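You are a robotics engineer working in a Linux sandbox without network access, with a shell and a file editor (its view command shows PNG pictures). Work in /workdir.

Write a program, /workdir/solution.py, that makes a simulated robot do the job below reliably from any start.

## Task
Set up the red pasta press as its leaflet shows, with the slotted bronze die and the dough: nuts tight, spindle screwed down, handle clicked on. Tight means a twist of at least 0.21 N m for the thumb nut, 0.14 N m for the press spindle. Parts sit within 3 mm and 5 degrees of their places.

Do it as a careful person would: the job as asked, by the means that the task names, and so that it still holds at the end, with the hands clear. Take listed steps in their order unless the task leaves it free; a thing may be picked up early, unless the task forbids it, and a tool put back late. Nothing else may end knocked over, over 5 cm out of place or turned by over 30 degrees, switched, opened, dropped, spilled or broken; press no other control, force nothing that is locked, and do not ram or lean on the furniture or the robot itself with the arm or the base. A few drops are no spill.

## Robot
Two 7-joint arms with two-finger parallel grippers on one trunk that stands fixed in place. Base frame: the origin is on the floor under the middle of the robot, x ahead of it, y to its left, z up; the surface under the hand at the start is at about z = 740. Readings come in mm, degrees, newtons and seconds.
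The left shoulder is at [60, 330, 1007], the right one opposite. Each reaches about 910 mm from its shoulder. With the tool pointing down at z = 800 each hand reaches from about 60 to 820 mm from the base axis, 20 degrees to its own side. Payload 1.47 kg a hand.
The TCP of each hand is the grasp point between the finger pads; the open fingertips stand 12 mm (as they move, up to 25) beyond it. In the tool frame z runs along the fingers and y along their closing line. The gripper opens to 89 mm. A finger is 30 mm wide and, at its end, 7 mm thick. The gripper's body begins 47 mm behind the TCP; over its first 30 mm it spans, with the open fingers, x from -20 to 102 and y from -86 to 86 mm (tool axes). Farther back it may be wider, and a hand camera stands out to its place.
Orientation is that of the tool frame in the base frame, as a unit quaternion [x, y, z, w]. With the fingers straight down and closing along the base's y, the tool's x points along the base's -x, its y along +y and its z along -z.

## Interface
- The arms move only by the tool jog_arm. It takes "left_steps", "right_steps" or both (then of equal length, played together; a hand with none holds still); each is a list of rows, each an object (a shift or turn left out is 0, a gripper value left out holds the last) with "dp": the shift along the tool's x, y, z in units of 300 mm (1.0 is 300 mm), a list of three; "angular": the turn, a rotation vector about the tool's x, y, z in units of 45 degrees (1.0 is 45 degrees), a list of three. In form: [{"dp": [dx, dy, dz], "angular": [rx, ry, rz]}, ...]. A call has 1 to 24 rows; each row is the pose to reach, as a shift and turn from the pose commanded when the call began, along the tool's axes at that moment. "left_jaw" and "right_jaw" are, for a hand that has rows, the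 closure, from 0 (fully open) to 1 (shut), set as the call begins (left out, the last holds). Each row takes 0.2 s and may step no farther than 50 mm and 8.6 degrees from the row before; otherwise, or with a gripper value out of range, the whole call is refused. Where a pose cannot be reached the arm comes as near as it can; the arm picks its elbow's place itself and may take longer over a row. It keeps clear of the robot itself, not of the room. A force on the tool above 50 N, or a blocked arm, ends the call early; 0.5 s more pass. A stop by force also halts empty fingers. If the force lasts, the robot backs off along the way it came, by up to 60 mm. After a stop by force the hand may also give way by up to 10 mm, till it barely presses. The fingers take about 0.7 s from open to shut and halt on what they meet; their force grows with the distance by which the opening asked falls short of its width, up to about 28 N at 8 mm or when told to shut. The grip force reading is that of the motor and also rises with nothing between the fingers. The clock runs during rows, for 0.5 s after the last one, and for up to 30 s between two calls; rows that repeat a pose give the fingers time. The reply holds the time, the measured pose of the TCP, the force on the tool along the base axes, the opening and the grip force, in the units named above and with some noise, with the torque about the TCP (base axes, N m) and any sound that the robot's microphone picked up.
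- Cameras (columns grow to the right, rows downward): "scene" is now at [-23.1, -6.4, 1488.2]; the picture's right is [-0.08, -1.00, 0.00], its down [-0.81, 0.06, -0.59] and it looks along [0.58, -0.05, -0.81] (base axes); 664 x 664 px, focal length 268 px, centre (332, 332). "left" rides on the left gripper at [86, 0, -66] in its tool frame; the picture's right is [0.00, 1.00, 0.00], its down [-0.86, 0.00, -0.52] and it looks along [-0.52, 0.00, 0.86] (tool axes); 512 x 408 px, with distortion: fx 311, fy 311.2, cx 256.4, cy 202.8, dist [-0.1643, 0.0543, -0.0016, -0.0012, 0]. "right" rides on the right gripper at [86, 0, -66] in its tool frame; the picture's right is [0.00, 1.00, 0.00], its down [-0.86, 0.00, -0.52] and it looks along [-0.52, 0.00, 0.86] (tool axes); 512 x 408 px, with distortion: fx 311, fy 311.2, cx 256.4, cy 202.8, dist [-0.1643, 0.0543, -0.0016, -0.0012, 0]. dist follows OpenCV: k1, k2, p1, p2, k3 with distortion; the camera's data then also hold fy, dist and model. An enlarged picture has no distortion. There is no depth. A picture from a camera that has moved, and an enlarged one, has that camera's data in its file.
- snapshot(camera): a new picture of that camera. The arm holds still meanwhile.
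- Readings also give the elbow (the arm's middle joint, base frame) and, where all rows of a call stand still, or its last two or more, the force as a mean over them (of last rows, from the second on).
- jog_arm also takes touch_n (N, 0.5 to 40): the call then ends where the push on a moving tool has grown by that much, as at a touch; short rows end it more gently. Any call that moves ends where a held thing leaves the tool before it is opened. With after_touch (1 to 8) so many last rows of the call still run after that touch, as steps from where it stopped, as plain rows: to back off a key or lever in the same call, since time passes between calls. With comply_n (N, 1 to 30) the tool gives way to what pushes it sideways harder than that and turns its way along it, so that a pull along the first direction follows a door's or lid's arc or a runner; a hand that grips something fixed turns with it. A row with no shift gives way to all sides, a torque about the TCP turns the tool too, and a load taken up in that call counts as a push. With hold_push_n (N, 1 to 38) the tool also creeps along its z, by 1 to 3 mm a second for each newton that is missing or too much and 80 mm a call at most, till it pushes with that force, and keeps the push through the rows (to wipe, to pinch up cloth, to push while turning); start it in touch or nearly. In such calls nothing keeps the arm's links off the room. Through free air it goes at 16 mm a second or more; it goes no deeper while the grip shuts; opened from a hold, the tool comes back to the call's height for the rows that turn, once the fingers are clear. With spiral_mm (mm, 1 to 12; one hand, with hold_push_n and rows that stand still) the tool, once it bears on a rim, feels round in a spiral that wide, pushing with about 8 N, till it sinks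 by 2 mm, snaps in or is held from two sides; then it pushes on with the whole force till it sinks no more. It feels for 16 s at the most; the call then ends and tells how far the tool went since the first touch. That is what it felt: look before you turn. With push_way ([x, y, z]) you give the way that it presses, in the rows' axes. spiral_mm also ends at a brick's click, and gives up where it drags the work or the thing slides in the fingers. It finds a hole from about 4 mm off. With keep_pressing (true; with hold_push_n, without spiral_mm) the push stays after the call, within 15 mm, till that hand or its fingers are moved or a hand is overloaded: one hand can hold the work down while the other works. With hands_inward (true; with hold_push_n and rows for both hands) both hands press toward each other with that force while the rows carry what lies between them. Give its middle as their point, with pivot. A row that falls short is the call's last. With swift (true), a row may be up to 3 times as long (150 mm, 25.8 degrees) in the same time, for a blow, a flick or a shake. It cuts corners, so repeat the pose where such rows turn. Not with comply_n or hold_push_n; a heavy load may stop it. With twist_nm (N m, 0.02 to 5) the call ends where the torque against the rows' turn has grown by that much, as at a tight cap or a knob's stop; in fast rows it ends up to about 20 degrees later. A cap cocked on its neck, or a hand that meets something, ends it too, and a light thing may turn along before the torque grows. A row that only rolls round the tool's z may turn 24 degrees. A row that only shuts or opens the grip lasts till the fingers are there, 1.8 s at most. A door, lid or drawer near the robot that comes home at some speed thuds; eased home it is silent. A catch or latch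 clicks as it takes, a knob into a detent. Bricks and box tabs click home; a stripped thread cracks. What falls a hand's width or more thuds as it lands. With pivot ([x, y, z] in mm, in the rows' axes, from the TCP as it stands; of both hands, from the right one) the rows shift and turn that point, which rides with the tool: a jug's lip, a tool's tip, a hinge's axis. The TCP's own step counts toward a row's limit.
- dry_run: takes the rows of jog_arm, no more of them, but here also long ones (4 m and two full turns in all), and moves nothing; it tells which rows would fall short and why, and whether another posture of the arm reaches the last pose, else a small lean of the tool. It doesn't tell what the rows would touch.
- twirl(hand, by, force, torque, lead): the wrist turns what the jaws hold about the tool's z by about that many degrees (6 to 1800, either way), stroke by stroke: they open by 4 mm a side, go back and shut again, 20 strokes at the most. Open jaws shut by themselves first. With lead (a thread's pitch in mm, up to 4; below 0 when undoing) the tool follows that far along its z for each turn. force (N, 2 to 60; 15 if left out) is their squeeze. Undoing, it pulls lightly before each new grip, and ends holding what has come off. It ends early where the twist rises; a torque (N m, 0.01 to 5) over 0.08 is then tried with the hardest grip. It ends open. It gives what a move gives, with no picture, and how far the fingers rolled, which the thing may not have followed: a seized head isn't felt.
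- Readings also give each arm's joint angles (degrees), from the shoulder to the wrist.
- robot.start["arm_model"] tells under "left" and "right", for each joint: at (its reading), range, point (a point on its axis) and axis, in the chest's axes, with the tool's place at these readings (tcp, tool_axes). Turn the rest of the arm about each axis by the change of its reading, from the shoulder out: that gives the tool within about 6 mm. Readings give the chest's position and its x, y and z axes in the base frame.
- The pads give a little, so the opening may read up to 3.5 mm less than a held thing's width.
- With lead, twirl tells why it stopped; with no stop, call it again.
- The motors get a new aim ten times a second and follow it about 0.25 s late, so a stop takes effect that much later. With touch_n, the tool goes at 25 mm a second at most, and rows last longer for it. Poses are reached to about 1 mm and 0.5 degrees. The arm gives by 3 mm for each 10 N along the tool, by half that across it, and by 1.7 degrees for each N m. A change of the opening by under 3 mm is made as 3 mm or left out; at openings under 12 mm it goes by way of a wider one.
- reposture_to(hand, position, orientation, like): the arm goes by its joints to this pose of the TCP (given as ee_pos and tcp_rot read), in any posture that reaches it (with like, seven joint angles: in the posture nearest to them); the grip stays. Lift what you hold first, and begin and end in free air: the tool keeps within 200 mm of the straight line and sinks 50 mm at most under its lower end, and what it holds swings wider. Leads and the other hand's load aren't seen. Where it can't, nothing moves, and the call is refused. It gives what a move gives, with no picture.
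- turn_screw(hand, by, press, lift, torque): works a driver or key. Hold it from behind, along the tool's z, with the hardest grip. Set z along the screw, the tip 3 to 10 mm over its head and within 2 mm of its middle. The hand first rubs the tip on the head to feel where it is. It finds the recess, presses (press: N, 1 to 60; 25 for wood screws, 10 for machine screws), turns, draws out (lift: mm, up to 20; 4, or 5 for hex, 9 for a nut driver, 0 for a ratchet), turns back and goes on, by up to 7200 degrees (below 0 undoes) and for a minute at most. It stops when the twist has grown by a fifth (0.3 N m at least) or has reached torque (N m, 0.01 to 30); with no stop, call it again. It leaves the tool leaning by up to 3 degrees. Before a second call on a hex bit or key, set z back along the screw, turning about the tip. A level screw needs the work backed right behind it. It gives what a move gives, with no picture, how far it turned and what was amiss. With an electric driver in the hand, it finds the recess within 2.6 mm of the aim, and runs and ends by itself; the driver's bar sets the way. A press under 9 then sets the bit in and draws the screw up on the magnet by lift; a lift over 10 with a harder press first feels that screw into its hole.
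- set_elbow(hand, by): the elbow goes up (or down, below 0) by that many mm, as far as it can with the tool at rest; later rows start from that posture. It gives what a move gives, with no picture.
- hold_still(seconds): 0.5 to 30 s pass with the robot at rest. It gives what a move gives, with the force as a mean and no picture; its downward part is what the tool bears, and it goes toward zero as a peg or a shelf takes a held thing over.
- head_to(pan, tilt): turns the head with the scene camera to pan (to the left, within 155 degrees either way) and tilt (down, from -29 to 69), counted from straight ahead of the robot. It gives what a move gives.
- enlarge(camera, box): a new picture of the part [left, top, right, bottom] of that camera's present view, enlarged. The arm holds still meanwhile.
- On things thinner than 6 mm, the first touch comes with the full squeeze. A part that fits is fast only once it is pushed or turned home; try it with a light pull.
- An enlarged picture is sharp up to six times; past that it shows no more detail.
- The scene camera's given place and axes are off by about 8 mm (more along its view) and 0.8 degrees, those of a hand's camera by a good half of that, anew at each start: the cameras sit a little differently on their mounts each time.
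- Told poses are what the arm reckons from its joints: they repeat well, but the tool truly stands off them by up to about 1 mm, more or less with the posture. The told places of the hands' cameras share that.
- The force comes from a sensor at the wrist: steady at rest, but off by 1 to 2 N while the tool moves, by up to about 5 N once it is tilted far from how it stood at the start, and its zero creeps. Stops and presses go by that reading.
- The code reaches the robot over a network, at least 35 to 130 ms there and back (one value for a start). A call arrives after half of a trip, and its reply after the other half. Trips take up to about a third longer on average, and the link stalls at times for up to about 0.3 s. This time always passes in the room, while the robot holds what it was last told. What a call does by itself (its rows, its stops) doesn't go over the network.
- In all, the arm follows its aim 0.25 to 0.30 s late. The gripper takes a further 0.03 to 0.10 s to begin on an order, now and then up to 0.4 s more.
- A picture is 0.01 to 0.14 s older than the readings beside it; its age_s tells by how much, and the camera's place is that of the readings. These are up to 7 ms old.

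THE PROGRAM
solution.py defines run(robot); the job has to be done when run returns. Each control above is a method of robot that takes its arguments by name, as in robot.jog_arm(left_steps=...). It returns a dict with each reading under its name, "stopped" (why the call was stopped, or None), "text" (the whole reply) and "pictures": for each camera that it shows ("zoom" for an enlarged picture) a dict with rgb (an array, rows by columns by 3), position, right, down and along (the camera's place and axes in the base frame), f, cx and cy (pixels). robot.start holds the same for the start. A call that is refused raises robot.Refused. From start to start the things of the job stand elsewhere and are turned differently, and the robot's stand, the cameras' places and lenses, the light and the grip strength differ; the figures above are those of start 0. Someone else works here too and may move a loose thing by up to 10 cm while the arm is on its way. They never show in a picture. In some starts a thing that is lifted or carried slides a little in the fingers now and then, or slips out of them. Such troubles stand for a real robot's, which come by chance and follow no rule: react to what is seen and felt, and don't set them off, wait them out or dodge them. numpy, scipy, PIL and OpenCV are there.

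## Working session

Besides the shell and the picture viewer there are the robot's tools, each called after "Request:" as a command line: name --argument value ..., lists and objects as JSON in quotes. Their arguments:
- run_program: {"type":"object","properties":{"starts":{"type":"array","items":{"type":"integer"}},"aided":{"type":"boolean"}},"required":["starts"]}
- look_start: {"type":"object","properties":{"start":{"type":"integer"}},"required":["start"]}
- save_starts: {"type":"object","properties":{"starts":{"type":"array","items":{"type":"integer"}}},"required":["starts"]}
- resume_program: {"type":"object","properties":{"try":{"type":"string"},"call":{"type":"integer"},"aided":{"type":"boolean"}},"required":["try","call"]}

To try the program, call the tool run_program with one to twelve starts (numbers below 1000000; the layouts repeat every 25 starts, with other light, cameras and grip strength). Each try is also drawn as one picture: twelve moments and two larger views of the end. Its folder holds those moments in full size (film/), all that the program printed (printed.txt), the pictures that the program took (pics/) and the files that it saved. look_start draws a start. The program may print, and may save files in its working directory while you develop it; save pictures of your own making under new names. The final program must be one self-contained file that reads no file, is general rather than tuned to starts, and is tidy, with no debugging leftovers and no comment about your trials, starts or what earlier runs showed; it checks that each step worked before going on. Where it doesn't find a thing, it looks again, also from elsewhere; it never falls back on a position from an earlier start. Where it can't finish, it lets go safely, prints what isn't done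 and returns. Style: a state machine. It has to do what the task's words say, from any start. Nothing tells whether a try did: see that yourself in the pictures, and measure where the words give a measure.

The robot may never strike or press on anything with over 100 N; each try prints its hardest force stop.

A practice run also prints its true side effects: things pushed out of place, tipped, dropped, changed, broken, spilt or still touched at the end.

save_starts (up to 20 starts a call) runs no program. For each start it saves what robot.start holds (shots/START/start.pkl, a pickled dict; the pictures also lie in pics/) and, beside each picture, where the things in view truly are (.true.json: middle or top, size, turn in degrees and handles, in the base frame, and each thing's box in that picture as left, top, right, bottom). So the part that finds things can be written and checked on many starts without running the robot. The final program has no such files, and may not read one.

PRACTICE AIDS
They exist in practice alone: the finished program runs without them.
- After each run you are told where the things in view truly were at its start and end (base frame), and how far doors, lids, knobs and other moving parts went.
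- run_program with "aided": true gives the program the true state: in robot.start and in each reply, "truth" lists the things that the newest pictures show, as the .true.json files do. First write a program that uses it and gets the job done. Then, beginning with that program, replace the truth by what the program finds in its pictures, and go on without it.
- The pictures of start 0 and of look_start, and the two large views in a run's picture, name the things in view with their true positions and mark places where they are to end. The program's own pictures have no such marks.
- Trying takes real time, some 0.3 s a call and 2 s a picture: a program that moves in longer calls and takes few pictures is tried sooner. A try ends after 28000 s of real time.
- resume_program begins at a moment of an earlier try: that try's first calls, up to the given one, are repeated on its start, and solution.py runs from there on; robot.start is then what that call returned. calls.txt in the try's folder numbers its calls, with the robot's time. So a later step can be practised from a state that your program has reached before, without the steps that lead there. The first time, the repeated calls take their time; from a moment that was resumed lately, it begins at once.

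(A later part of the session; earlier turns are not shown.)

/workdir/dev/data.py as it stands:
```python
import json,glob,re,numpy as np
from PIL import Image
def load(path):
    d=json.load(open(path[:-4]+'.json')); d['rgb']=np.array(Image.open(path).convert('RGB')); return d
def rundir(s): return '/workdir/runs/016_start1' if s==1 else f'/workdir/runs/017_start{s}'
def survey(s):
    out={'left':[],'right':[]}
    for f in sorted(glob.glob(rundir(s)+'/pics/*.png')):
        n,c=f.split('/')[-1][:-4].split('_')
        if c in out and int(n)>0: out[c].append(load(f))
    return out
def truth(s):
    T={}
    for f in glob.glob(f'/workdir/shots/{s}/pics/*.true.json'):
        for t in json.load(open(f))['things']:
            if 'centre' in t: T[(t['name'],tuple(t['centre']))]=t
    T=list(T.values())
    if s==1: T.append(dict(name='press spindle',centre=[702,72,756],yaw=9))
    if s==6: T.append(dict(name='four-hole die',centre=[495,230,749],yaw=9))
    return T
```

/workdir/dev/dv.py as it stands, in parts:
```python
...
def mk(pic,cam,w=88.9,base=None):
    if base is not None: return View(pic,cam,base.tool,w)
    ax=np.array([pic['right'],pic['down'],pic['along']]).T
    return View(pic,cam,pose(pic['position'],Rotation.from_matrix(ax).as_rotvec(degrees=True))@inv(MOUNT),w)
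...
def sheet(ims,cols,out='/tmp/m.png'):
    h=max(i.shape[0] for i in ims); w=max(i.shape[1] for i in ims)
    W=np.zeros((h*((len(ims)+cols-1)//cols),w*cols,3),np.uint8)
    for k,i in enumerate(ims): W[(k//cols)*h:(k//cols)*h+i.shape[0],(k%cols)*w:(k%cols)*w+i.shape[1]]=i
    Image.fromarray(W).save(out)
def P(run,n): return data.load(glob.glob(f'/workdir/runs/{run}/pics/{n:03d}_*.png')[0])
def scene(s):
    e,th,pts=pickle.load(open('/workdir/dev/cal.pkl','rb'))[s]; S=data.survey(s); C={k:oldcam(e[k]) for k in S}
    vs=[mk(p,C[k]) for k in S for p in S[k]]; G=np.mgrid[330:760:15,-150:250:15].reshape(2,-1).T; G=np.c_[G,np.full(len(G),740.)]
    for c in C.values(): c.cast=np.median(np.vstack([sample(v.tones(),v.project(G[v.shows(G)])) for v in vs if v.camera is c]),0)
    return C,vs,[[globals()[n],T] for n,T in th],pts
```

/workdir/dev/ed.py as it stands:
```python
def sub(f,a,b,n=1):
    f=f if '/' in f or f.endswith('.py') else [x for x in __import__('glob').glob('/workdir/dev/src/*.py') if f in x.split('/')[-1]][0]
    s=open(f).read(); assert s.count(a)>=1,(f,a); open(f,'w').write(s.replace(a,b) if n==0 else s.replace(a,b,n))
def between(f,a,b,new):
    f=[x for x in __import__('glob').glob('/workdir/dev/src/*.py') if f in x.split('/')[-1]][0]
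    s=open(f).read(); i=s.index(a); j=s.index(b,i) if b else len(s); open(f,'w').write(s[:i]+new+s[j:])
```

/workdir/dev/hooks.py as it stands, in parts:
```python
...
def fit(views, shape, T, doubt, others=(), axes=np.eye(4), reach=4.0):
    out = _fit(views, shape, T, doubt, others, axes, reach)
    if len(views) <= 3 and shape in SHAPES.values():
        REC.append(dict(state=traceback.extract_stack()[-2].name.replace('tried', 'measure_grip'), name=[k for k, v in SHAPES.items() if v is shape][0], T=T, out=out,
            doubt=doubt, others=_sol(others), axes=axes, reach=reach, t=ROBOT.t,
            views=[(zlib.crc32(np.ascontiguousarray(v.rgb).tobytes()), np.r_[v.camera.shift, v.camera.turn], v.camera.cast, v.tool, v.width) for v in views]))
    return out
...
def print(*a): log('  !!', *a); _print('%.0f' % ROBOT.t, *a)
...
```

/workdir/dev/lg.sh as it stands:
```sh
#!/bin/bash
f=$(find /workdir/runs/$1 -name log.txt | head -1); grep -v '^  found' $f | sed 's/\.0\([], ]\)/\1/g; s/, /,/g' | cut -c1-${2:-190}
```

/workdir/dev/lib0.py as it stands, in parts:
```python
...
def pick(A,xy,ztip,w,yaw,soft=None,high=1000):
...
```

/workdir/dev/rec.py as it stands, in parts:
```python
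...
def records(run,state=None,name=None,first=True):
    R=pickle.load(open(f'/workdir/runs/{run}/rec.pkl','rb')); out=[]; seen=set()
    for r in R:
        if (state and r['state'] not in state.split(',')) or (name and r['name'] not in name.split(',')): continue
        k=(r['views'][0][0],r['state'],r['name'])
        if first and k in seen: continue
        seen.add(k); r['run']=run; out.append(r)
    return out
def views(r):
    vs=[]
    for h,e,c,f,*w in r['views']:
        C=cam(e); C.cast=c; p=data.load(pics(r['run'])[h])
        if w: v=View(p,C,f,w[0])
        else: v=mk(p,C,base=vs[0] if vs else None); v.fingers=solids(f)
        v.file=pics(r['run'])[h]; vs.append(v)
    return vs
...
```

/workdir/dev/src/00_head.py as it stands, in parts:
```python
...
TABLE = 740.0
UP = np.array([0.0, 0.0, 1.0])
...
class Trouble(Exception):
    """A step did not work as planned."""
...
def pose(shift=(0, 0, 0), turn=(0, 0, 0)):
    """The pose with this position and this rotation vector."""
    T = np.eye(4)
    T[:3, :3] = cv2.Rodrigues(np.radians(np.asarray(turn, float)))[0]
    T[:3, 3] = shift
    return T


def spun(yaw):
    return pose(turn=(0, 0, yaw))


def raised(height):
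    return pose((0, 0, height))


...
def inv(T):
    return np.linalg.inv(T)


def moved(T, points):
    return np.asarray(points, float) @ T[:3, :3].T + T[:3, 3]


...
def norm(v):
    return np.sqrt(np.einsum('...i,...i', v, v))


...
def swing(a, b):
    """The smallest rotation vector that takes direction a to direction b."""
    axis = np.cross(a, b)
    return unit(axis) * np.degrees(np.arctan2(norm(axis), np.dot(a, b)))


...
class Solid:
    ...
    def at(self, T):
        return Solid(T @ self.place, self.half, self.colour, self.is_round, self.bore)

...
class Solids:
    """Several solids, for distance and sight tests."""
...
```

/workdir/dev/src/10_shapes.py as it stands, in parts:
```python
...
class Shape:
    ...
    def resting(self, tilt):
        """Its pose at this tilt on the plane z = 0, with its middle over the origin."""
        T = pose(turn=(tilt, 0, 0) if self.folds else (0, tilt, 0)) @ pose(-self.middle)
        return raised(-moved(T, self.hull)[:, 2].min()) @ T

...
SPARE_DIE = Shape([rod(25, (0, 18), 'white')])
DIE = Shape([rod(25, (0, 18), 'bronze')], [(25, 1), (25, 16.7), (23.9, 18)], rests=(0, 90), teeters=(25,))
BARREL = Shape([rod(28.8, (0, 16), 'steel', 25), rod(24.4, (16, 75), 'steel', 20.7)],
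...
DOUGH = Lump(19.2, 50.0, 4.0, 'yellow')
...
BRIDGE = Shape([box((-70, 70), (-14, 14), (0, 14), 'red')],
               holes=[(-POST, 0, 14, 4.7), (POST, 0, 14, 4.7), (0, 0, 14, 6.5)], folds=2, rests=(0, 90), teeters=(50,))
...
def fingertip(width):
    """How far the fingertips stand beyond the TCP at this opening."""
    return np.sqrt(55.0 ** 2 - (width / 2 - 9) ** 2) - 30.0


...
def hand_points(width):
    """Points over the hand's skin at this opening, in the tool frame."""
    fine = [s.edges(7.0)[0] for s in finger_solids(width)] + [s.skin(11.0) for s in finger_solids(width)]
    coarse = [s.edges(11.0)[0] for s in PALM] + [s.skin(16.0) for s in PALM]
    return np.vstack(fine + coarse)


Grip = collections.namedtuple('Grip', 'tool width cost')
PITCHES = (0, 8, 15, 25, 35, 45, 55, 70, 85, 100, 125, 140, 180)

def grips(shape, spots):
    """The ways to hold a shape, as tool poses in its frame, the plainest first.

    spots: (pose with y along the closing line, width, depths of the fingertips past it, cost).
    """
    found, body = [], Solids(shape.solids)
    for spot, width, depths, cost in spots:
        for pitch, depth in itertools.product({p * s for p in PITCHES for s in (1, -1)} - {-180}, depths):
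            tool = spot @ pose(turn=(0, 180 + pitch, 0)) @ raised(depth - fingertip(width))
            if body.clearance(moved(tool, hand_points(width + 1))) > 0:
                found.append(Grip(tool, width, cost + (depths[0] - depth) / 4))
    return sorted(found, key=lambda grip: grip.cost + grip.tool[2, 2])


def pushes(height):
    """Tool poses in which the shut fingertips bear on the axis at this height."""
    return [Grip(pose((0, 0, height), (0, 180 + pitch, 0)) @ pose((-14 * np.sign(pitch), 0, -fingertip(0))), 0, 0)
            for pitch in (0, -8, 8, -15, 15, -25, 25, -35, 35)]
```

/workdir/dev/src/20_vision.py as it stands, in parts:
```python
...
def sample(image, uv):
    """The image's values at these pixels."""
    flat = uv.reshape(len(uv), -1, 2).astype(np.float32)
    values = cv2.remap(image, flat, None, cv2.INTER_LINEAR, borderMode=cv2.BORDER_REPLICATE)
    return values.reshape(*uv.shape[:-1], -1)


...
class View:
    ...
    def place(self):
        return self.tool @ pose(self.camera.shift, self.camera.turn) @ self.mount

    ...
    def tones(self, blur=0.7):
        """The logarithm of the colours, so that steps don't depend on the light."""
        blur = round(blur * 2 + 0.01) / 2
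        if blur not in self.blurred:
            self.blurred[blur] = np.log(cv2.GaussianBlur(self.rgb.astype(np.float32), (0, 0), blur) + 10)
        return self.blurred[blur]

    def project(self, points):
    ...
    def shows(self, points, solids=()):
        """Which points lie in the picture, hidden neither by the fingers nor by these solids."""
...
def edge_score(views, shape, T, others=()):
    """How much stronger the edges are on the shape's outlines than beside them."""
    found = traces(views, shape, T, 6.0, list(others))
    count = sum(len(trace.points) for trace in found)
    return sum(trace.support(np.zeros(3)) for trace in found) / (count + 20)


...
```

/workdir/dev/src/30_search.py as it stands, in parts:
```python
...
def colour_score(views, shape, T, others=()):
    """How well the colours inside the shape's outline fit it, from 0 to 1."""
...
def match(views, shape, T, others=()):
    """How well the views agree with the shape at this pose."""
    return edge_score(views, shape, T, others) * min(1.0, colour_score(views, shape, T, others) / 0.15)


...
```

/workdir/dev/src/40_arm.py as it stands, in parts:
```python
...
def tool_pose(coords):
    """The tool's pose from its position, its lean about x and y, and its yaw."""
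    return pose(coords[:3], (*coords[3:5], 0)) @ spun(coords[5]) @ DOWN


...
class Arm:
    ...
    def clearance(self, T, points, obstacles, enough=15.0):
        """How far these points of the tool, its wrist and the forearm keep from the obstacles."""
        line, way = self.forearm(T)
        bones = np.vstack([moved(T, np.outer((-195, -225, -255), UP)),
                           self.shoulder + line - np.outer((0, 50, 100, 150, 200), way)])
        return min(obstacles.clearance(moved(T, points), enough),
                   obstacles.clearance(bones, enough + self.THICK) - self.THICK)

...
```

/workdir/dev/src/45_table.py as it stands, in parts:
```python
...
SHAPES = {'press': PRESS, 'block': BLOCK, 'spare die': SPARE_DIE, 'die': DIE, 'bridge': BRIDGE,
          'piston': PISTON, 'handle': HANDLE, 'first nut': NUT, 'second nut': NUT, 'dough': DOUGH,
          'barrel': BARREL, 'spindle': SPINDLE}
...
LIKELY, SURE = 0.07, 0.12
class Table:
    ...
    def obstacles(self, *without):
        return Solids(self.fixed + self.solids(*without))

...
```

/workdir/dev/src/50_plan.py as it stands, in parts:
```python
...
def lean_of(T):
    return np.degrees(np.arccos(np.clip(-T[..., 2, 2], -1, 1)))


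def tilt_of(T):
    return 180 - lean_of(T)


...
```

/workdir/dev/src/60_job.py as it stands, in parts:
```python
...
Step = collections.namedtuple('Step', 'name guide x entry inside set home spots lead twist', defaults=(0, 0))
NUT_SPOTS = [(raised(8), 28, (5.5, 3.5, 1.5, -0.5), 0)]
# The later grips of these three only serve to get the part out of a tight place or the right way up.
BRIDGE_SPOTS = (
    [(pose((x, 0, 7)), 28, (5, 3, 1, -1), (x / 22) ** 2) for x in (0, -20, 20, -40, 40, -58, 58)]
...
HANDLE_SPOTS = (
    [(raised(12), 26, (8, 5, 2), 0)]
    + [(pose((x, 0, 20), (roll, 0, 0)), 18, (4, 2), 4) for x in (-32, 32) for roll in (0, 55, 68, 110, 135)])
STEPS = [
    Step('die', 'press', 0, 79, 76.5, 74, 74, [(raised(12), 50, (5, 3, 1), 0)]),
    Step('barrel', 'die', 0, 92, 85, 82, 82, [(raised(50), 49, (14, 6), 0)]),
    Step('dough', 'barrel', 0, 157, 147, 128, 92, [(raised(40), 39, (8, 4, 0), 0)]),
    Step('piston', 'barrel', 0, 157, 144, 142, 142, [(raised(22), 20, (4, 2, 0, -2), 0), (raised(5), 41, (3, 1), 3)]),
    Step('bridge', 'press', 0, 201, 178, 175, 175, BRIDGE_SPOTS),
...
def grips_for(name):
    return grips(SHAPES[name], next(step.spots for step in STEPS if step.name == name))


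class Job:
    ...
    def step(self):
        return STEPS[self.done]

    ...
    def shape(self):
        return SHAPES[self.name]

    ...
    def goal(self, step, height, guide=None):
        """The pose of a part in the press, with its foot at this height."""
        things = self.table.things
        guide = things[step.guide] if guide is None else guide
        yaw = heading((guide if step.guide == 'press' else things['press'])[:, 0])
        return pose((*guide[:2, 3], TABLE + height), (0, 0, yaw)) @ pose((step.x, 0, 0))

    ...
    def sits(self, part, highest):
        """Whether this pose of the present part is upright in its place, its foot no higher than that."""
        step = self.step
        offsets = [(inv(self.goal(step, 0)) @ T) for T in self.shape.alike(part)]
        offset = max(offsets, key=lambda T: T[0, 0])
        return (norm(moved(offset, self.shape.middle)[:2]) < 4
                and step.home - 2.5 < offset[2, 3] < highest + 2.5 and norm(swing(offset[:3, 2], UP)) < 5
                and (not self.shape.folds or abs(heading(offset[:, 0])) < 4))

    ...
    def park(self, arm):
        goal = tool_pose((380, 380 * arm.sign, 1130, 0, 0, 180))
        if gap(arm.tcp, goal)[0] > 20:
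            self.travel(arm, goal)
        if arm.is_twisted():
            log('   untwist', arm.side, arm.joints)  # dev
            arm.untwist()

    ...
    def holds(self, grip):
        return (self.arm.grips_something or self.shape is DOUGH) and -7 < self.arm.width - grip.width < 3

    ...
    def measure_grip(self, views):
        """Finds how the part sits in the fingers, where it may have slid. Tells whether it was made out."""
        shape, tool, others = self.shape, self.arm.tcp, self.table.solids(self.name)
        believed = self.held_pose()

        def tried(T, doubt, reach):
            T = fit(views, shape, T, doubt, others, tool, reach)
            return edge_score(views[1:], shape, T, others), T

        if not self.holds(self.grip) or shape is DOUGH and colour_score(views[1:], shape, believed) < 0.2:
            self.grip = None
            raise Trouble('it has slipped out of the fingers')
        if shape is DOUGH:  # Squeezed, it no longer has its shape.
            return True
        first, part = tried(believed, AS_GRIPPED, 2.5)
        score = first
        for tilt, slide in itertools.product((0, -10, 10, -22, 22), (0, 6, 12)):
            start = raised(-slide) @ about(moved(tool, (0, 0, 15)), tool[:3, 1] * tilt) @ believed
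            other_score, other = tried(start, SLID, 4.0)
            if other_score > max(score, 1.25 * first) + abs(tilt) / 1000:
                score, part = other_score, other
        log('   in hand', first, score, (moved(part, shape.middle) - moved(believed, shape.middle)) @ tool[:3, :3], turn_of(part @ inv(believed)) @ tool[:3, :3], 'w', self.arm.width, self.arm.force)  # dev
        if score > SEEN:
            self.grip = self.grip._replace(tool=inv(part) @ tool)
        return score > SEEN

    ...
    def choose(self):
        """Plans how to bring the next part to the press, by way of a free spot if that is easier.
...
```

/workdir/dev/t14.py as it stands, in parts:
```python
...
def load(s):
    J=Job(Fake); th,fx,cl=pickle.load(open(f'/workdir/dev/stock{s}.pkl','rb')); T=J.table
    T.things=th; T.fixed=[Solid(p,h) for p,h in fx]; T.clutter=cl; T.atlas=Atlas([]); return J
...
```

```bash
cd /workdir/dev; ./lg.sh 028_start28 260 | tail -32; cat kin.py
```

```text
   text: ['t: 906.6','left hand out of reach,approached as far as the arm can: row 15 (row 15: the arm would meet the other arm; short by 10 mm and 10 degrees)',"left joints allow a turn about the tool's z of: [110,-20]"] [55.6,50,10.1,43.5,-41.1,91.5,-62]
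  !! spindle: the arm fell short
906.6 recover spindle  [call 423]
907.8 survey spindle  [call 424]
  in press 0.03 [-0.29,-1.63,-1.47] [0.01,0,1]
965.4 make_room spindle  [call 455]
965.4 choose spindle  [call 455]
   plan spindle left seat cost 1.25 2.64 3 w 28 44 44 [527,-177,771,22,-28,38] [628,97,997,-22,-39,150]
965.4 fetch spindle  [call 455]
   text: ['t: 990.7','left hand out of reach,approached as far as the arm can: row 5 (row 5: the arm would meet the other arm; short by 13 mm and 1 degrees)',"left joints allow a turn about the tool's z of: [110,-240]"] [48.1,45.6,27.8,54,-57.4,88.8,-65.5]
  !! spindle: the arm fell short
990.7 recover spindle  [call 458]
991.9 survey spindle  [call 459]
  in press 0.06 [-0.15,-1.28,19.42] [0.05,-0,1]
1049.1 make_room spindle  [call 490]
1049.1 choose spindle  [call 490]
   plan spindle left seat cost 2.25 2.64 3 w 28 44 44 [527,-177,771,23,-28,39] [628,97,997,-22,-39,150]
1049.1 fetch spindle  [call 490]
   untwist right [46,-38,-35.1,115.3,-20.5,97.1,14.5]
   text: ['t: 1077.4','left hand out of reach,approached as far as the arm can: row 5 (row 5: the arm would meet the other arm; short by 12 mm and 1 degrees)',"left joints allow a turn about the tool's z of: [90,-60]"] [-92.3,-53,125.1,57.2,4.4,74.8,-87.3]
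  !! spindle: the arm fell short
1077.4 recover spindle  [call 494]
1078.7 survey spindle  [call 495]
  in press 0.05 [0.04,-1.26,17.31] [-0.02,0.03,1]
1146.5 make_room spindle  [call 529]
1146.5 choose spindle  [call 529]
   plan spindle left seat cost 2.43 2.64 3 w 28 44 44 [527,-177,772,23,-28,39] [627,98,998,-22,-39,150]
1146.5 fetch spindle  [call 529]
   text: ['t: 1174.8','left hand out of reach,approached as far as the arm can: row 5 (row 5: the arm would meet the other arm; short by 17 mm and 1 degrees)',"left joints allow a turn about the tool's z of: [110,-240]"] [39.7,51.1,50.4,52.7,-74.3,96.8,-62.2]
  !! spindle: the arm fell short
1174.8 give_up spindle  [call 532]
  !! Not done: spindle,handle
import numpy as np, pickle
from scipy.spatial.transform import Rotation as Rot
import cv2
class Kin:
    def __init__(s, m, chest):
        s.at=np.radians(m['at']); s.lim=np.radians(m['range']); s.pt=np.array(m['point'])+chest; s.ax=np.array(m['axis']); s.ax/=np.linalg.norm(s.ax,axis=1)[:,None]
        s.tcp=np.array(m['tcp'])+chest; s.R0=np.array(m['tool_axes']).T
    def fk(s,q):
        R=np.eye(3); t=np.zeros(3); P=[];A=[]
        for i in range(7):
            P.append(R@s.pt[i]+t); A.append(R@s.ax[i])
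            Ri=cv2.Rodrigues(s.ax[i]*(q[i]-s.at[i]))[0]
            t=t+R@(s.pt[i]-Ri@s.pt[i]); R=R@Ri
        return R@s.tcp+t, R@s.R0, np.array(P), np.array(A)
    def ik(s,p,R,q,it=60):
        q=np.array(q,float)
        for k in range(it):
            p0,R0,P,A=s.fk(q)
            e=np.r_[p-p0, 200*cv2.Rodrigues(R@R0.T)[0].ravel()]
            if np.linalg.norm(e)<0.2: break
            J=np.r_[np.cross(A,p0-P).T,200*A.T]
            dq=J.T@np.linalg.solve(J@J.T+25*np.eye(6),e)
            dq*=min(1,0.3/np.abs(dq).max())
            q=np.clip(q+dq,s.lim[:,0],s.lim[:,1])
        return q,np.linalg.norm(e)
```

```bash
cd /workdir/dev; ls /workdir/runs/028_start36/ /workdir/runs/028_start36/pics | head -80; grep -n "" /workdir/runs/028_start36/calls.txt | sed -n 95,110p | cut -c1-220
```

```text
/workdir/runs/028_start36/:
calls.txt
film
film.png
log.txt
pics
printed.txt
rec.pkl
solution.py

/workdir/runs/028_start36/pics:
000_left.json
000_left.png
000_right.json
000_right.png
000_scene.json
000_scene.png
010_left.json
010_left.png
012_left.json
012_left.png
015_left.json
015_left.png
017_left.json
017_left.png
020_left.json
020_left.png
022_left.json
022_left.png
025_left.json
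025_left.png
030_right.json
030_right.png
033_right.json
033_right.png
035_right.json
035_right.png
038_right.json
038_right.png
040_right.json
040_right.png
043_right.json
043_right.png
045_right.json
045_right.png
049_left.json
049_left.png
050_zoom.json
050_zoom.png
060_left.json
060_left.png
061_zoom.json
061_zoom.png
074_left.json
074_left.png
075_zoom.json
075_zoom.png
081_right.json
081_right.png
082_zoom.json
082_zoom.png
090_right.json
090_right.png
091_zoom.json
091_zoom.png
112_right.json
112_right.png
113_zoom.json
113_zoom.png
119_left.json
119_left.png
120_zoom.json
120_zoom.png
128_left.json
128_left.png
129_zoom.json
129_zoom.png
136_left.json
136_left.png
138_left.json
95:95 214.0 s jog_arm
96:96 215.5 s jog_arm
97:97 215.6 s snapshot
98:98 215.7 s enlarge
99:99 217.2 s jog_arm
100:100 220.3 s jog_arm
101:101 222.4 s jog_arm
102:102 224.2 s jog_arm
103:103 228.9 s jog_arm
104:104 230.6 s jog_arm
105:105 230.7 s snapshot
106:106 230.9 s enlarge
107:107 232.1 s jog_arm
108:108 233.8 s jog_arm
109:109 238.5 s jog_arm
110:110 240.8 s jog_arm
```

```bash
cd /workdir/dev; export OMP_NUM_THREADS=1; python3 -c "
from dv import *
R='/workdir/runs/028_start36/pics/'
ims=[np.array(Image.open(R+f).convert('RGB').resize((512,408))) for f in ['119_left.png','120_zoom.png','128_left.png','129_zoom.png']]
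sheet(ims,2)
"
```

```text
(no output)
```

View /tmp/m.png

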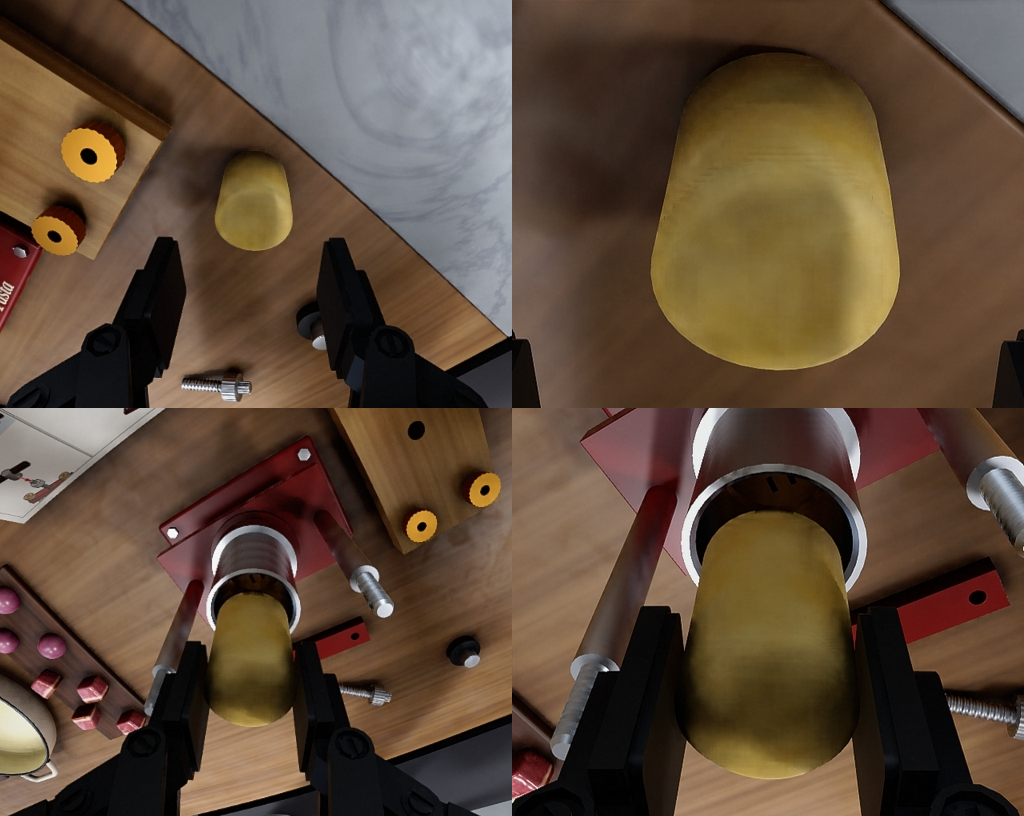

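View /workdir/runs/028_start36/pics/000_scene.png

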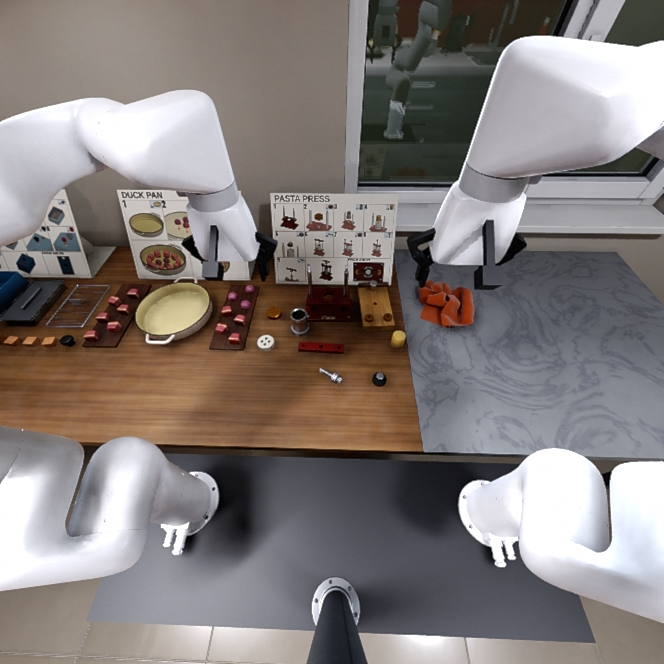

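```bash
cd /workdir/dev; export OMP_NUM_THREADS=1; cat > t40.py <<'E'
from rec import *
import os
def dough_tests(vs):
    tool=vs[0].tool
    best=None
    out=[]
    for g in grips_for('dough')[:1]:
        T=tool@inv(g.tool)
        e0=edge_score(vs[1:],DOUGH,T); c0=colour_score(vs[1:],DOUGH,T)
        F=fit(vs,DOUGH,T,(3,3,3,1,4,1),[],tool,5.0); e1=edge_score(vs[1:],DOUGH,F)
        pts=moved(T,DOUGH.skin); v=vs[1]; s=v.shows(pts,DOUGH.at(T)); t=sample(v.tones(),v.project(pts[s]))-v.camera.cast
        f=np.median(t@np.float32([[1,0,1],[-1,-1,0],[0,1,0]]),0)
        return np.r_[e0,e1,c0],f,(F[:3,3]-T[:3,3])@tool[:3,:3], lean_of(tool)
for run in sorted(os.listdir('/workdir/runs')):
    if not os.path.exists(f'/workdir/runs/{run}/rec.pkl') or run<'025': continue
    try: R=[r for r in records(run,'seat','barrel')]
    except Exception as e: continue
    for r in R:
        vs=views(r)
        if 31<vs[0].width<37: print(run,*dough_tests(vs))
r=records('028_start36','fetch','dough')[0]; C=views(r)[0].camera
w=mk(P('028_start36',128),C,34.3); vs=[w,mk(P('028_start36',129),C,34.3,base=w)]; print('36',*dough_tests(vs))
E
python3 t40.py
```

```text
025_start2 [0.11 0.2  0.23] [-0.13 -0.24 -0.18] [-2.91 -0.41  2.85] 0.36223222225984264
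025_start3 [0.1  0.18 0.37] [-0.22 -0.    0.42] [-0.46 -1.85  1.77] 0.362487671322508
025_start5 [0.06 0.18 0.25] [-0.07 -0.21 -0.12] [-3.71 -1.34  3.61] 0.486326946743986
025_start8 [0.09 0.15 0.55] [-0.17 -0.2   0.16] [-1.33 -1.8   2.64] 0.22927396675547787
027_start0 [0.11 0.15 0.63] [-0.19 -0.22  0.24] [-1.18 -0.51  3.09] 0.45830948563067436
027_start1 [0.11 0.17 0.42] [-0.25 -0.04  0.51] [-0.11 -1.77  1.45] 0.5122720151846457
027_start10 [0.13 0.2  0.38] [-0.21 -0.02  0.39] [-1.14 -1.14  1.01] 0.5727740596009918
027_start12 [0.13 0.2  0.38] [-0.24  0.01  0.35] [-0.39 -1.72 -0.15] 0.2561372872940003
027_start3 [0.13 0.19 0.36] [-0.22  0.02  0.45] [-1.14  0.98  0.99] 0.3241583946272699
027_start4 [0.07 0.13 0.43] [-0.15 -0.19  0.13] [ 4.83 -0.32 -5.37] 7.9050361125521516
027_start6 [0.13 0.14 0.35] [-0.27  0.04  0.54] [-1.13 -0.84  1.43] 0.1620795215623539
027_start7 [0.06 0.19 0.44] [-0.16 -0.25  0.14] [2.79 1.81 0.35] 7.9907782341415565
028_start28 [0.14 0.19 0.46] [-0.19 -0.05  0.33] [-0.03 -1.96  0.08] 0.3623261864350153
028_start29 [0.11 0.13 0.24] [-0.1  -0.22 -0.24] [ 5.58  0.57 -3.94] 8.209883120803433
028_start32 [0.03 0.18 0.42] [-0.15 -0.16  0.11] [-6.83 -1.04  4.42] 7.924711021220127
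028_start34 [0.14 0.18 0.25] [-0.3   0.05  0.37] [-0.77  1.3   1.83] 0.25625087350044823
028_start37 [0.14 0.16 0.53] [-0.22 -0.08  0.2 ] [-1.94  0.58  2.82] 0.1619956061818599
36 [0.07 0.19 0.11] [-0.09 -0.43 -0.17] [-1.41  0.62  4.74] 0.0
```

```bash
cd /workdir/dev; cat t12.py t14.py; ls *.pkl; export OMP_NUM_THREADS=1; python3 -c "
from dv import *
ims=[np.array(Image.open(glob.glob(f'/workdir/shots/{k}/pics/*scene.png')[0]).convert('RGB').resize((400,400))) for k in range(12)]
sheet(ims,4)
"
```

```text
from dv import *
class Fake:
    Refused=KeyError
    start=pickle.load(open('/workdir/shots/1/start.pkl','rb'))
def stock(s):
    S=data.survey(s); J=Job(Fake); C=[a.camera for a in J.arms]; vs=[mk(p,c) for k,c in zip(S,C) for p in S[k]]
    J.table.learn(C,vs); J.table.take_stock(vs,['press']); J.table.refine(C,vs)
    J.table.atlas.views=[]; J.table.atlas.levels={}
    pickle.dump((J.table.things,[(x.place,x.half) for x in J.table.fixed],J.table.clutter),open(f'/workdir/dev/stock{s}.pkl','wb'))
if __name__=='__main__':
  import io,contextlib
  for s in map(int,sys.argv[1:]):
    t0=time.time(); f=io.StringIO()
    with contextlib.redirect_stdout(f): stock(s)
    th=pickle.load(open(f'/workdir/dev/stock{s}.pkl','rb'))[0]; tr=data.truth(s); line=''
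    for l in f.getvalue().splitlines():
        n=[k for k in SHAPES if l.startswith('  found '+k+' ')][0]; sc=l.split(n)[1].split()[0]
        c=[t['centre'] for t in tr if n.split()[-1] in t['name'] and ('four' in t['name'])==(n=='spare die')]
        e=min(norm(moved(th[n],SHAPES[n].middle)-x) for x in c) if n in th and c and n not in('press','block') else 0
        line+=f" {n[:4]} {sc[1:]}"+(' MISSING' if n not in th else f' ERR{e:.0f}' if e>3 else '')
    print(s,line,'%.0fs'%(time.time()-t0),flush=True)
from dv import *
from t12 import Fake
def load(s):
    J=Job(Fake); th,fx,cl=pickle.load(open(f'/workdir/dev/stock{s}.pkl','rb')); T=J.table
    T.things=th; T.fixed=[Solid(p,h) for p,h in fx]; T.clutter=cl; T.atlas=Atlas([]); return J
if __name__=='__main__':
  import io,contextlib
  for s in map(int,sys.argv[1:]):
    J=load(s); print('== start',s); state=J.make_room; t0=time.time(); n=0
    while J.done<9 and n<30:
        n+=1; f=io.StringIO()
        try:
            with contextlib.redirect_stdout(f): state=state()
        except Trouble as e: print('  TROUBLE',J.name,e); break
        if state==J.fetch:
            if J.transfer.cost>4 or J.then==J.put_down: print(f.getvalue(),end='')
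            J.table.things[J.name]=J.transfer.place.part; state=J.make_room
            if J.then==J.seat: J.table.things[J.name]=J.goal(J.step,J.step.home); J.done+=1; state=J.choose
    worst=99
    for arm in J.arms:
        for place, yaw, pitch in SURVEY:
            T = spun(yaw * arm.sign) @ pose(turn=(0, -pitch, 0)) @ DOWN
            X=arm.within_reach(pose(np.multiply(place, (1, arm.sign, 1)) + UP*25 - moved(T, CAMERA)) @ T)
            worst=min(worst,arm.clearance(X,hand_points(OPEN),J.table.obstacles(),99))
    print('   %.0fs survey clearance %.0f'%(time.time()-t0,worst),flush=True)
cal.pkl
cal19.pkl
cal19b.pkl
stock0.pkl
stock1.pkl
stock10.pkl
stock11.pkl
stock12.pkl
stock2.pkl
stock3.pkl
stock4.pkl
stock5.pkl
stock6.pkl
stock7.pkl
stock8.pkl
stock9.pkl
```

View /tmp/m.png

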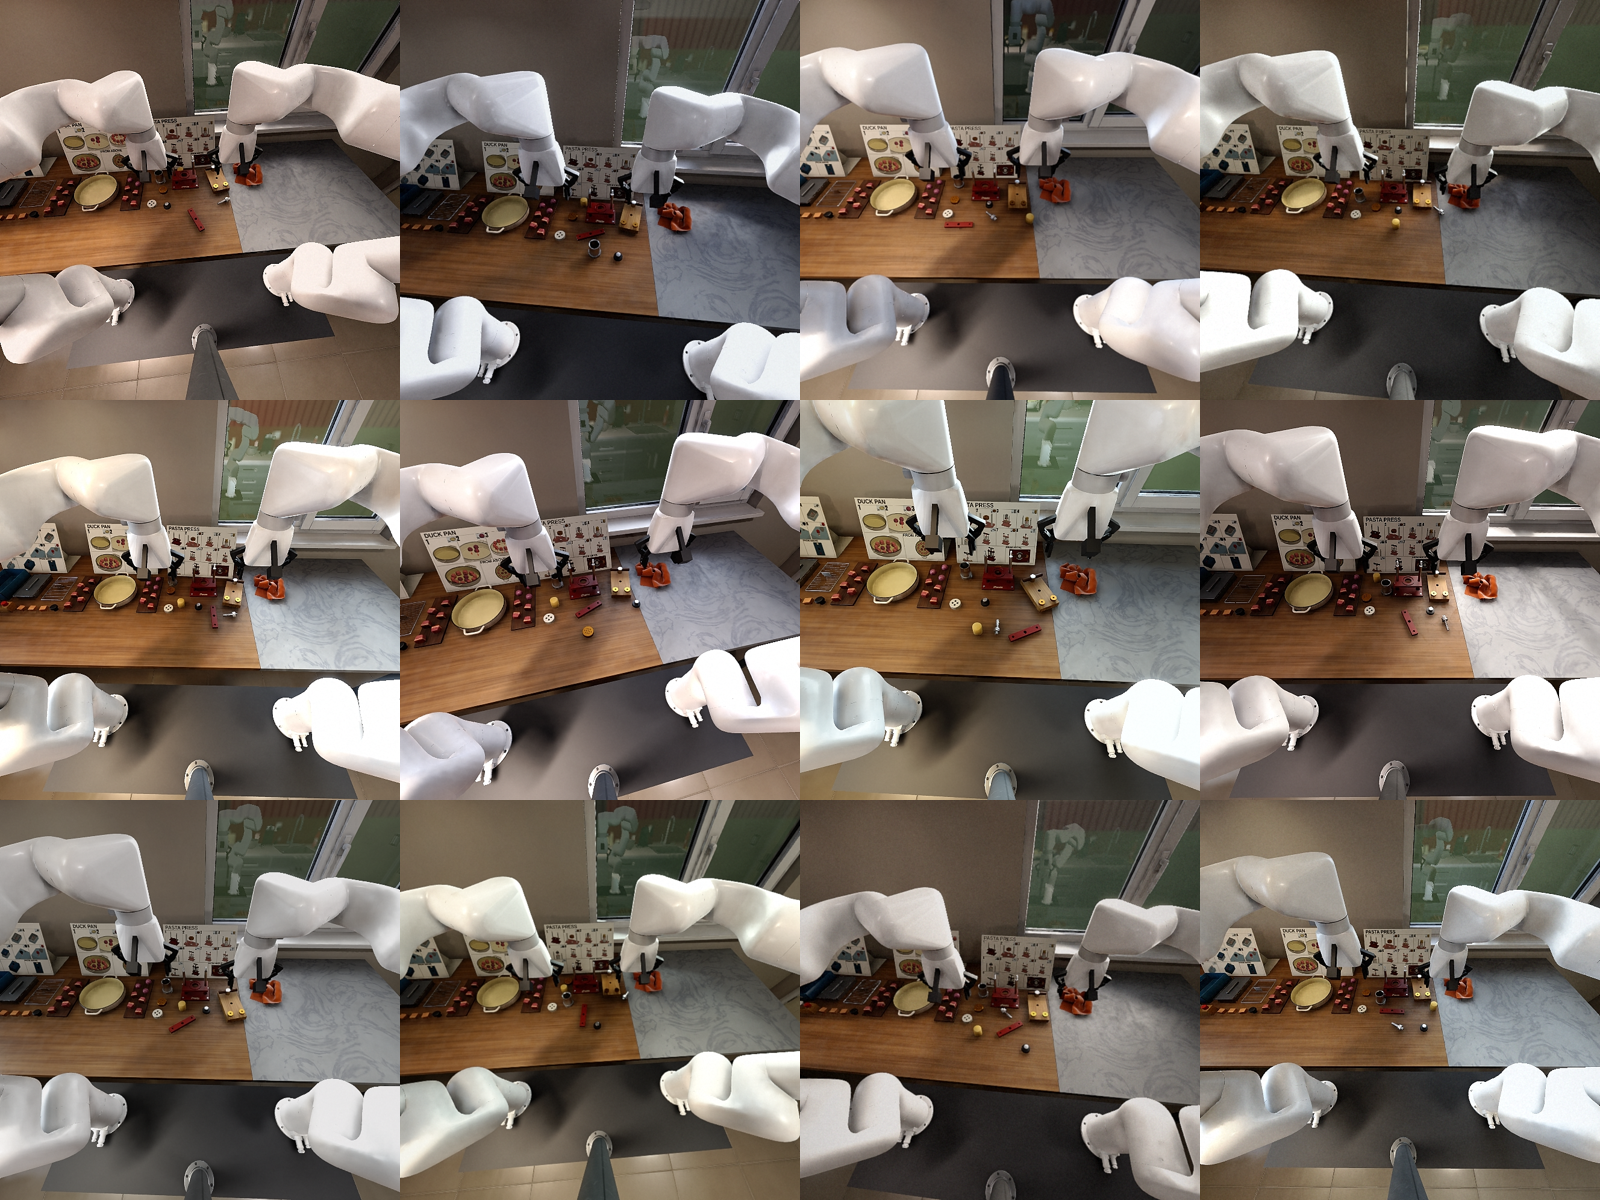

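```bash
cd /workdir/dev; export OMP_NUM_THREADS=1; cat > /tmp/e.py <<'E'
from ed import *
sub('job',"tool_pose((380, 380 * arm.sign, 1130, 0, 0, 180))","tool_pose((300, 520 * arm.sign, 1130, 0, 0, 180))")
sub('job',"""        if not self.holds(self.grip) or shape is DOUGH and colour_score(views[1:], shape, believed) < 0.2:
            self.grip = None
            raise Trouble('it has slipped out of the fingers')
        if shape is DOUGH:  # Squeezed, it no longer has its shape.
            return True
""","""        there = self.holds(self.grip)
        if shape is DOUGH and not self.arm.grips_something:  # It yields, so the fingers may not feel it.
            there = match(views[1:], shape, tried(believed, (3, 3, 3, 1, 4, 1), 5.0)[1]) > LIKELY
        if not there:
            self.grip = None
            raise Trouble('it has slipped out of the fingers')
        if shape is DOUGH:  # Squeezed, it no longer has its exact shape.
            return True
""")
sub('job',"""        return (norm(moved(offset, self.shape.middle)[:2]) < 4
                and step.home - 2.5 < offset[2, 3] < highest + 2.5 and norm(swing(offset[:3, 2], UP)) < 5
""","""        return (norm(moved(offset, self.shape.middle)[:2]) < 4 and step.home - 2.5 < offset[2, 3] < highest + 2.5
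                and tilt_of(offset) < (5 if self.shape in (DIE, BRIDGE) else 12)
""")
E
PYTHONPATH=. python3 /tmp/e.py
cat > t41.py <<'E'
from t14 import *
import io,contextlib
def chain(s,name,tilt,xy,yaw,verbose=False):
    J=load(s); k=[x.name for x in STEPS].index(name)
    for st in STEPS[:k]: J.table.things[st.name]=J.goal(st,st.home,J.table.things['press'])
    J.done=k; sh=SHAPES[name]
    T=pose((*xy,TABLE))@spun(yaw)@sh.resting(tilt)
    if J.table.obstacles(name).clearance(moved(T,sh.hull)[moved(T,sh.hull)[:,2]>TABLE+3])<2: return None
    J.table.things[name]=T; out=[]
    for n in range(6):
        try:
            with contextlib.redirect_stdout(io.StringIO()): J.choose()
        except Trouble as e: return out+['FAIL']
        t=J.transfer
        if J.then==J.seat: return out+['seat %.0f'%t.cost]
        P=t.place.part; tl=tilt_of(P); out.append('%.0f(c%.0f l%.0f/%.0f)'%(tl,t.cost,lean_of(t.pick.part@t.grip.tool),lean_of(P@t.grip.tool)))
        if not np.isclose(tl,sh.rests,atol=1).any(): P=pose((*moved(P,sh.middle)[:2],TABLE))@sh.resting(0)
        J.table.things[name]=P
    return out+['LOOP']
if __name__=='__main__':
  rng=np.random.default_rng(1)
  for name in sys.argv[1:]:
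    name=name.replace('_',' '); sh=SHAPES[name]
    for tilt in sh.rests:
        for k in range(3):
            while True:
                s=int(rng.integers(13)); xy=rng.uniform((420,-200),(700,220)).round(); yaw=rng.uniform(0,360); t0=time.time()
                r=chain(s,name,tilt,xy,yaw)
                if r: break
            print(name,tilt,s,xy,r,'%.0fs'%(time.time()-t0),flush=True)
E
(python3 t41.py die barrel dough piston > /tmp/a.txt &  python3 t41.py bridge first_nut spindle handle > /tmp/b.txt; wait); cat /tmp/a.txt /tmp/b.txt
```

```text
die 0 6 [507. -22.] ['seat 2'] 1s
die 0 3 [ 574. -188.] ['0(c0 l0/0)', 'seat 2'] 4s
die 0 3 [477. -90.] ['seat 2'] 1s
die 90 0 [556. 212.] ['FAIL'] 2s
die 90 11 [437.  69.] ['25(c5 l46/20)', 'seat 2'] 3s
die 90 2 [493. 153.] ['25(c5 l20/45)', 'seat 2'] 3s
barrel 0 7 [563. 116.] ['seat 0'] 0s
barrel 0 7 [611. 131.] ['seat 1'] 0s
barrel 0 11 [555. 176.] ['seat 0'] 0s
barrel 94.3 5 [652. 172.] ['94(c3 l6/6)', '0(c7 l49/45)', 'seat 0'] 1s
barrel 94.3 11 [438. 147.] ['94(c1 l11/6)', '0(c7 l49/45)', 'seat 0'] 1s
barrel 94.3 7 [584. 153.] ['20(c5 l39/35)', 'seat 0'] 1s
barrel 180 1 [477. -81.] ['FAIL'] 1s
barrel 180 7 [ 557. -111.] ['FAIL'] 1s
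barrel 180 1 [562. 130.] ['FAIL'] 1s
dough 0 9 [532. -76.] ['seat 0'] 0s
dough 0 9 [425.   7.] ['seat 0'] 0s
dough 0 9 [ 673. -193.] ['seat 1'] 0s
dough 90 7 [661. 108.] ['20(c6 l36/35)', 'seat 0'] 1s
dough 90 1 [ 433. -127.] ['0(c7 l45/45)', 'seat 0'] 1s
dough 90 8 [546. 202.] ['20(c5 l35/35)', 'seat 0'] 1s
piston 0 4 [ 426. -150.] ['seat 2'] 1s
piston 0 12 [446.  52.] ['seat 0'] 0s
piston 0 5 [ 426. -166.] ['seat 0'] 0s
piston 120 5 [426. 147.] ['40(c9 l35/45)', 'seat 0'] 1s
piston 120 1 [457. -38.] ['40(c9 l35/45)', 'seat 0'] 1s
piston 120 6 [429. 139.] ['40(c9 l35/45)', 'seat 0'] 1s
piston 180 5 [608.  91.] ['120(c7 l40/20)', '40(c9 l35/45)', 'seat 0'] 2s
piston 180 11 [ 427. -172.] ['120(c7 l40/20)', '40(c10 l40/45)', 'seat 0'] 1s
piston 180 5 [576.  10.] ['120(c7 l40/20)', '25(c10 l50/45)', 'seat 0'] 1s
bridge 0 6 [507. -22.] ['seat 0'] 0s
bridge 0 3 [477. -90.] ['seat 0'] 0s
bridge 0 10 [431.  22.] ['seat 0'] 0s
bridge 90 11 [437.  69.] ['50(c6 l0/40)', 'seat 0'] 1s
bridge 90 2 [493. 153.] ['50(c6 l0/40)', 'seat 0'] 1s
bridge 90 7 [563. 116.] ['50(c6 l0/40)', 'seat 0'] 1s
first nut 0 7 [611. 131.] ['seat 0'] 0s
first nut 0 11 [ 497. -197.] ['seat 0'] 0s
first nut 0 9 [599. 138.] ['seat 3'] 4s
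first nut 90 11 [555. 176.] ['seat 7'] 0s
first nut 90 1 [ 585. -190.] ['90(c4 l11/5)', 'seat 7'] 2s
first nut 90 5 [652. 172.] ['90(c3 l5/5)', 'seat 7'] 1s
first nut 180 11 [489. 123.] ['FAIL'] 1s
first nut 180 11 [438. 147.] ['FAIL'] 1s
first nut 180 10 [525. -67.] ['FAIL'] 1s
spindle 81 9 [ 531. -198.] ['81(c4 l4/4)', 'seat 7'] 5s
spindle 81 4 [488. -92.] ['81(c1 l4/4)', 'seat 7'] 3s
spindle 81 3 [525. -23.] ['seat 7'] 0s
handle 0 7 [584. 153.] ['seat 1'] 0s
handle 0 5 [522. -12.] ['seat 1'] 0s
handle 0 1 [477. -81.] ['seat 1'] 0s
handle 90 1 [508.  42.] ['22(c9 l20/48)', 'seat 1'] 1s
handle 90 1 [485. 153.] ['22(c9 l20/48)', 'seat 1'] 1s
handle 90 12 [507. -34.] ['22(c9 l20/48)', 'seat 1'] 1s
handle 180 9 [425.   7.] ['FAIL'] 1s
handle 180 6 [500. 114.] ['FAIL'] 1s
handle 180 5 [ 554. -146.] ['FAIL'] 1s
```

```bash
cd /workdir/dev; export OMP_NUM_THREADS=1; cat > /tmp/e.py <<'E'
from ed import *
between('shapes',"def grips(shape, spots):","def pushes(height):",'''def grips(shape, spots):
    """The ways to hold a shape, as tool poses in its frame, the plainest first.

    spots: (pose with y along the closing line, width, depths of the fingertips past it, cost).
    A leaning hand may also hold the spot with a corner of its pads.
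    """
    found, body = [], Solids(shape.solids)
    for spot, width, depths, cost in spots:
        for pitch, depth in itertools.product({p * s for p in PITCHES for s in (1, -1)} - {-180}, depths):
            for aside in (0, -7, 7) if 30 < abs(pitch) < 150 and depth > 0 and not spot[0, 3] else (0,):
                tool = spot @ pose(turn=(0, 180 + pitch, 0)) @ pose((aside, 0, depth - fingertip(width)))
                if body.clearance(moved(tool, hand_points(width + 1))) > 0:
                    found.append(Grip(tool, width, cost + (depths[0] - depth) / 4 + abs(aside) / 2))
    return sorted(found, key=lambda grip: grip.cost + grip.tool[2, 2])


''')
sub('shapes',"[(25, 1), (25, 16.7), (23.9, 18)], rests=(0, 90), teeters=(25,))","[(25, 1), (25, 16.7), (23.9, 18)], rests=(0, 90, 180), teeters=(25,))")
sub('job',"""NUT_SPOTS = [(raised(8), 28, (5.5, 3.5, 1.5, -0.5), 0)]
# The later grips of these three only serve to get the part out of a tight place or the right way up.
""","""# The later grips of a part only serve to get it out of a tight place or the right way up.
DIE_SPOTS = [(raised(12), 50, (5, 3, 1), 0), (raised(6), 50, (5, 3), 4)]
BARREL_SPOTS = [(raised(50), 49, (14, 6), 0), (raised(8), 58, (8,), 4)]
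PISTON_SPOTS = [(raised(22), 20, (4, 2, 0, -2), 0), (raised(5), 41, (3, 1), 3)]
NUT_SPOTS = [(raised(8), 28, (5.5, 3.5, 1.5, -0.5), 0)]
""")
sub('job',"74, 74, [(raised(12), 50, (5, 3, 1), 0)])","74, 74, DIE_SPOTS)")
sub('job',"82, 82, [(raised(50), 49, (14, 6), 0)])","82, 82, BARREL_SPOTS)")
sub('job',"142, 142, [(raised(22), 20, (4, 2, 0, -2), 0), (raised(5), 41, (3, 1), 3)])","142, 142, PISTON_SPOTS)")
sub('job',"""    [(raised(12), 26, (8, 5, 2), 0)]
""","""    [(raised(12), 26, (8, 5, 2), 0), (pose((0, 0, 3), (0, 0, 90)), 26, (2.5, 1), 4)]
""")
E
PYTHONPATH=. python3 /tmp/e.py; sed -i 's/for tilt in sh.rests:/for tilt in sh.rests[1:] or sh.rests:/' t41.py
(python3 t41.py die barrel piston > /tmp/a.txt &  python3 t41.py first_nut spindle handle > /tmp/b.txt; wait); cat /tmp/a.txt /tmp/b.txt; python3 -c "
from dv import *
print({s.name:len(grips_for(s.name)) for s in STEPS})"
```

```text
die 90 6 [507. -22.] ['25(c5 l20/45)', 'seat 2'] 7s
die 90 3 [ 574. -188.] ['25(c7 l36/30)', 'seat 2'] 7s
die 90 3 [477. -90.] ['25(c5 l20/45)', 'seat 2'] 6s
die 180 0 [556. 212.] ['90(c14 l40/50)', '25(c5 l20/45)', 'seat 2'] 9s
die 180 11 [437.  69.] ['FAIL'] 4s
die 180 2 [493. 153.] ['90(c14 l40/50)', '25(c5 l20/45)', 'seat 2'] 11s
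barrel 94.3 7 [563. 116.] ['20(c5 l39/35)', 'seat 0'] 1s
barrel 94.3 7 [611. 131.] ['20(c5 l39/35)', 'seat 0'] 1s
barrel 94.3 11 [555. 176.] ['0(c7 l49/45)', 'seat 0'] 0s
barrel 180 5 [652. 172.] ['94(c10 l40/46)', 'seat 12'] 1s
barrel 180 11 [438. 147.] ['94(c10 l40/46)', '94(c1 l6/6)', '0(c7 l49/45)', 'seat 0'] 3s
barrel 180 10 [525. -67.] ['94(c10 l40/46)', '0(c11 l49/45)', 'seat 0'] 2s
piston 120 3 [525. -23.] ['40(c9 l36/45)', 'seat 0'] 1s
piston 120 7 [584. 153.] ['40(c9 l35/45)', 'seat 0'] 1s
piston 120 1 [477. -81.] ['40(c10 l35/45)', 'seat 0'] 1s
piston 180 7 [ 557. -111.] ['120(c7 l40/20)', '40(c9 l36/45)', 'seat 0'] 2s
piston 180 1 [562. 130.] ['120(c7 l40/20)', '40(c9 l35/45)', 'seat 0'] 3s
piston 180 9 [425.   7.] ['120(c7 l40/20)', '40(c9 l35/45)', 'seat 0'] 2s
first nut 90 6 [507. -22.] ['90(c1 l5/5)', 'seat 7'] 1s
first nut 90 3 [ 574. -188.] ['90(c5 l11/5)', 'seat 7'] 2s
first nut 90 5 [571. -62.] ['90(c4 l22/10)', 'seat 7'] 3s
first nut 180 3 [477. -90.] ['FAIL'] 2s
first nut 180 0 [556. 212.] ['FAIL'] 2s
first nut 180 10 [431.  22.] ['FAIL'] 2s
spindle 81 11 [437.  69.] ['seat 7'] 1s
spindle 81 2 [493. 153.] ['81(c1 l4/4)', 'seat 7'] 3s
spindle 81 7 [563. 116.] ['seat 8'] 1s
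handle 90 7 [611. 131.] ['22(c10 l23/47)', 'seat 1'] 1s
handle 90 11 [ 497. -197.] ['22(c9 l20/48)', 'seat 1'] 1s
handle 90 11 [555. 176.] ['22(c10 l20/48)', 'seat 1'] 1s
handle 180 5 [652. 172.] ['FAIL'] 1s
handle 180 11 [489. 123.] ['FAIL'] 1s
handle 180 11 [438. 147.] ['90(c14 l40/50)', '22(c9 l20/48)', 'seat 1'] 3s
{'die': 280, 'barrel': 141, 'dough': 136, 'piston': 178, 'bridge': 671, 'first nut': 192, 'second nut': 192, 'spindle': 1336, 'handle': 520}
```

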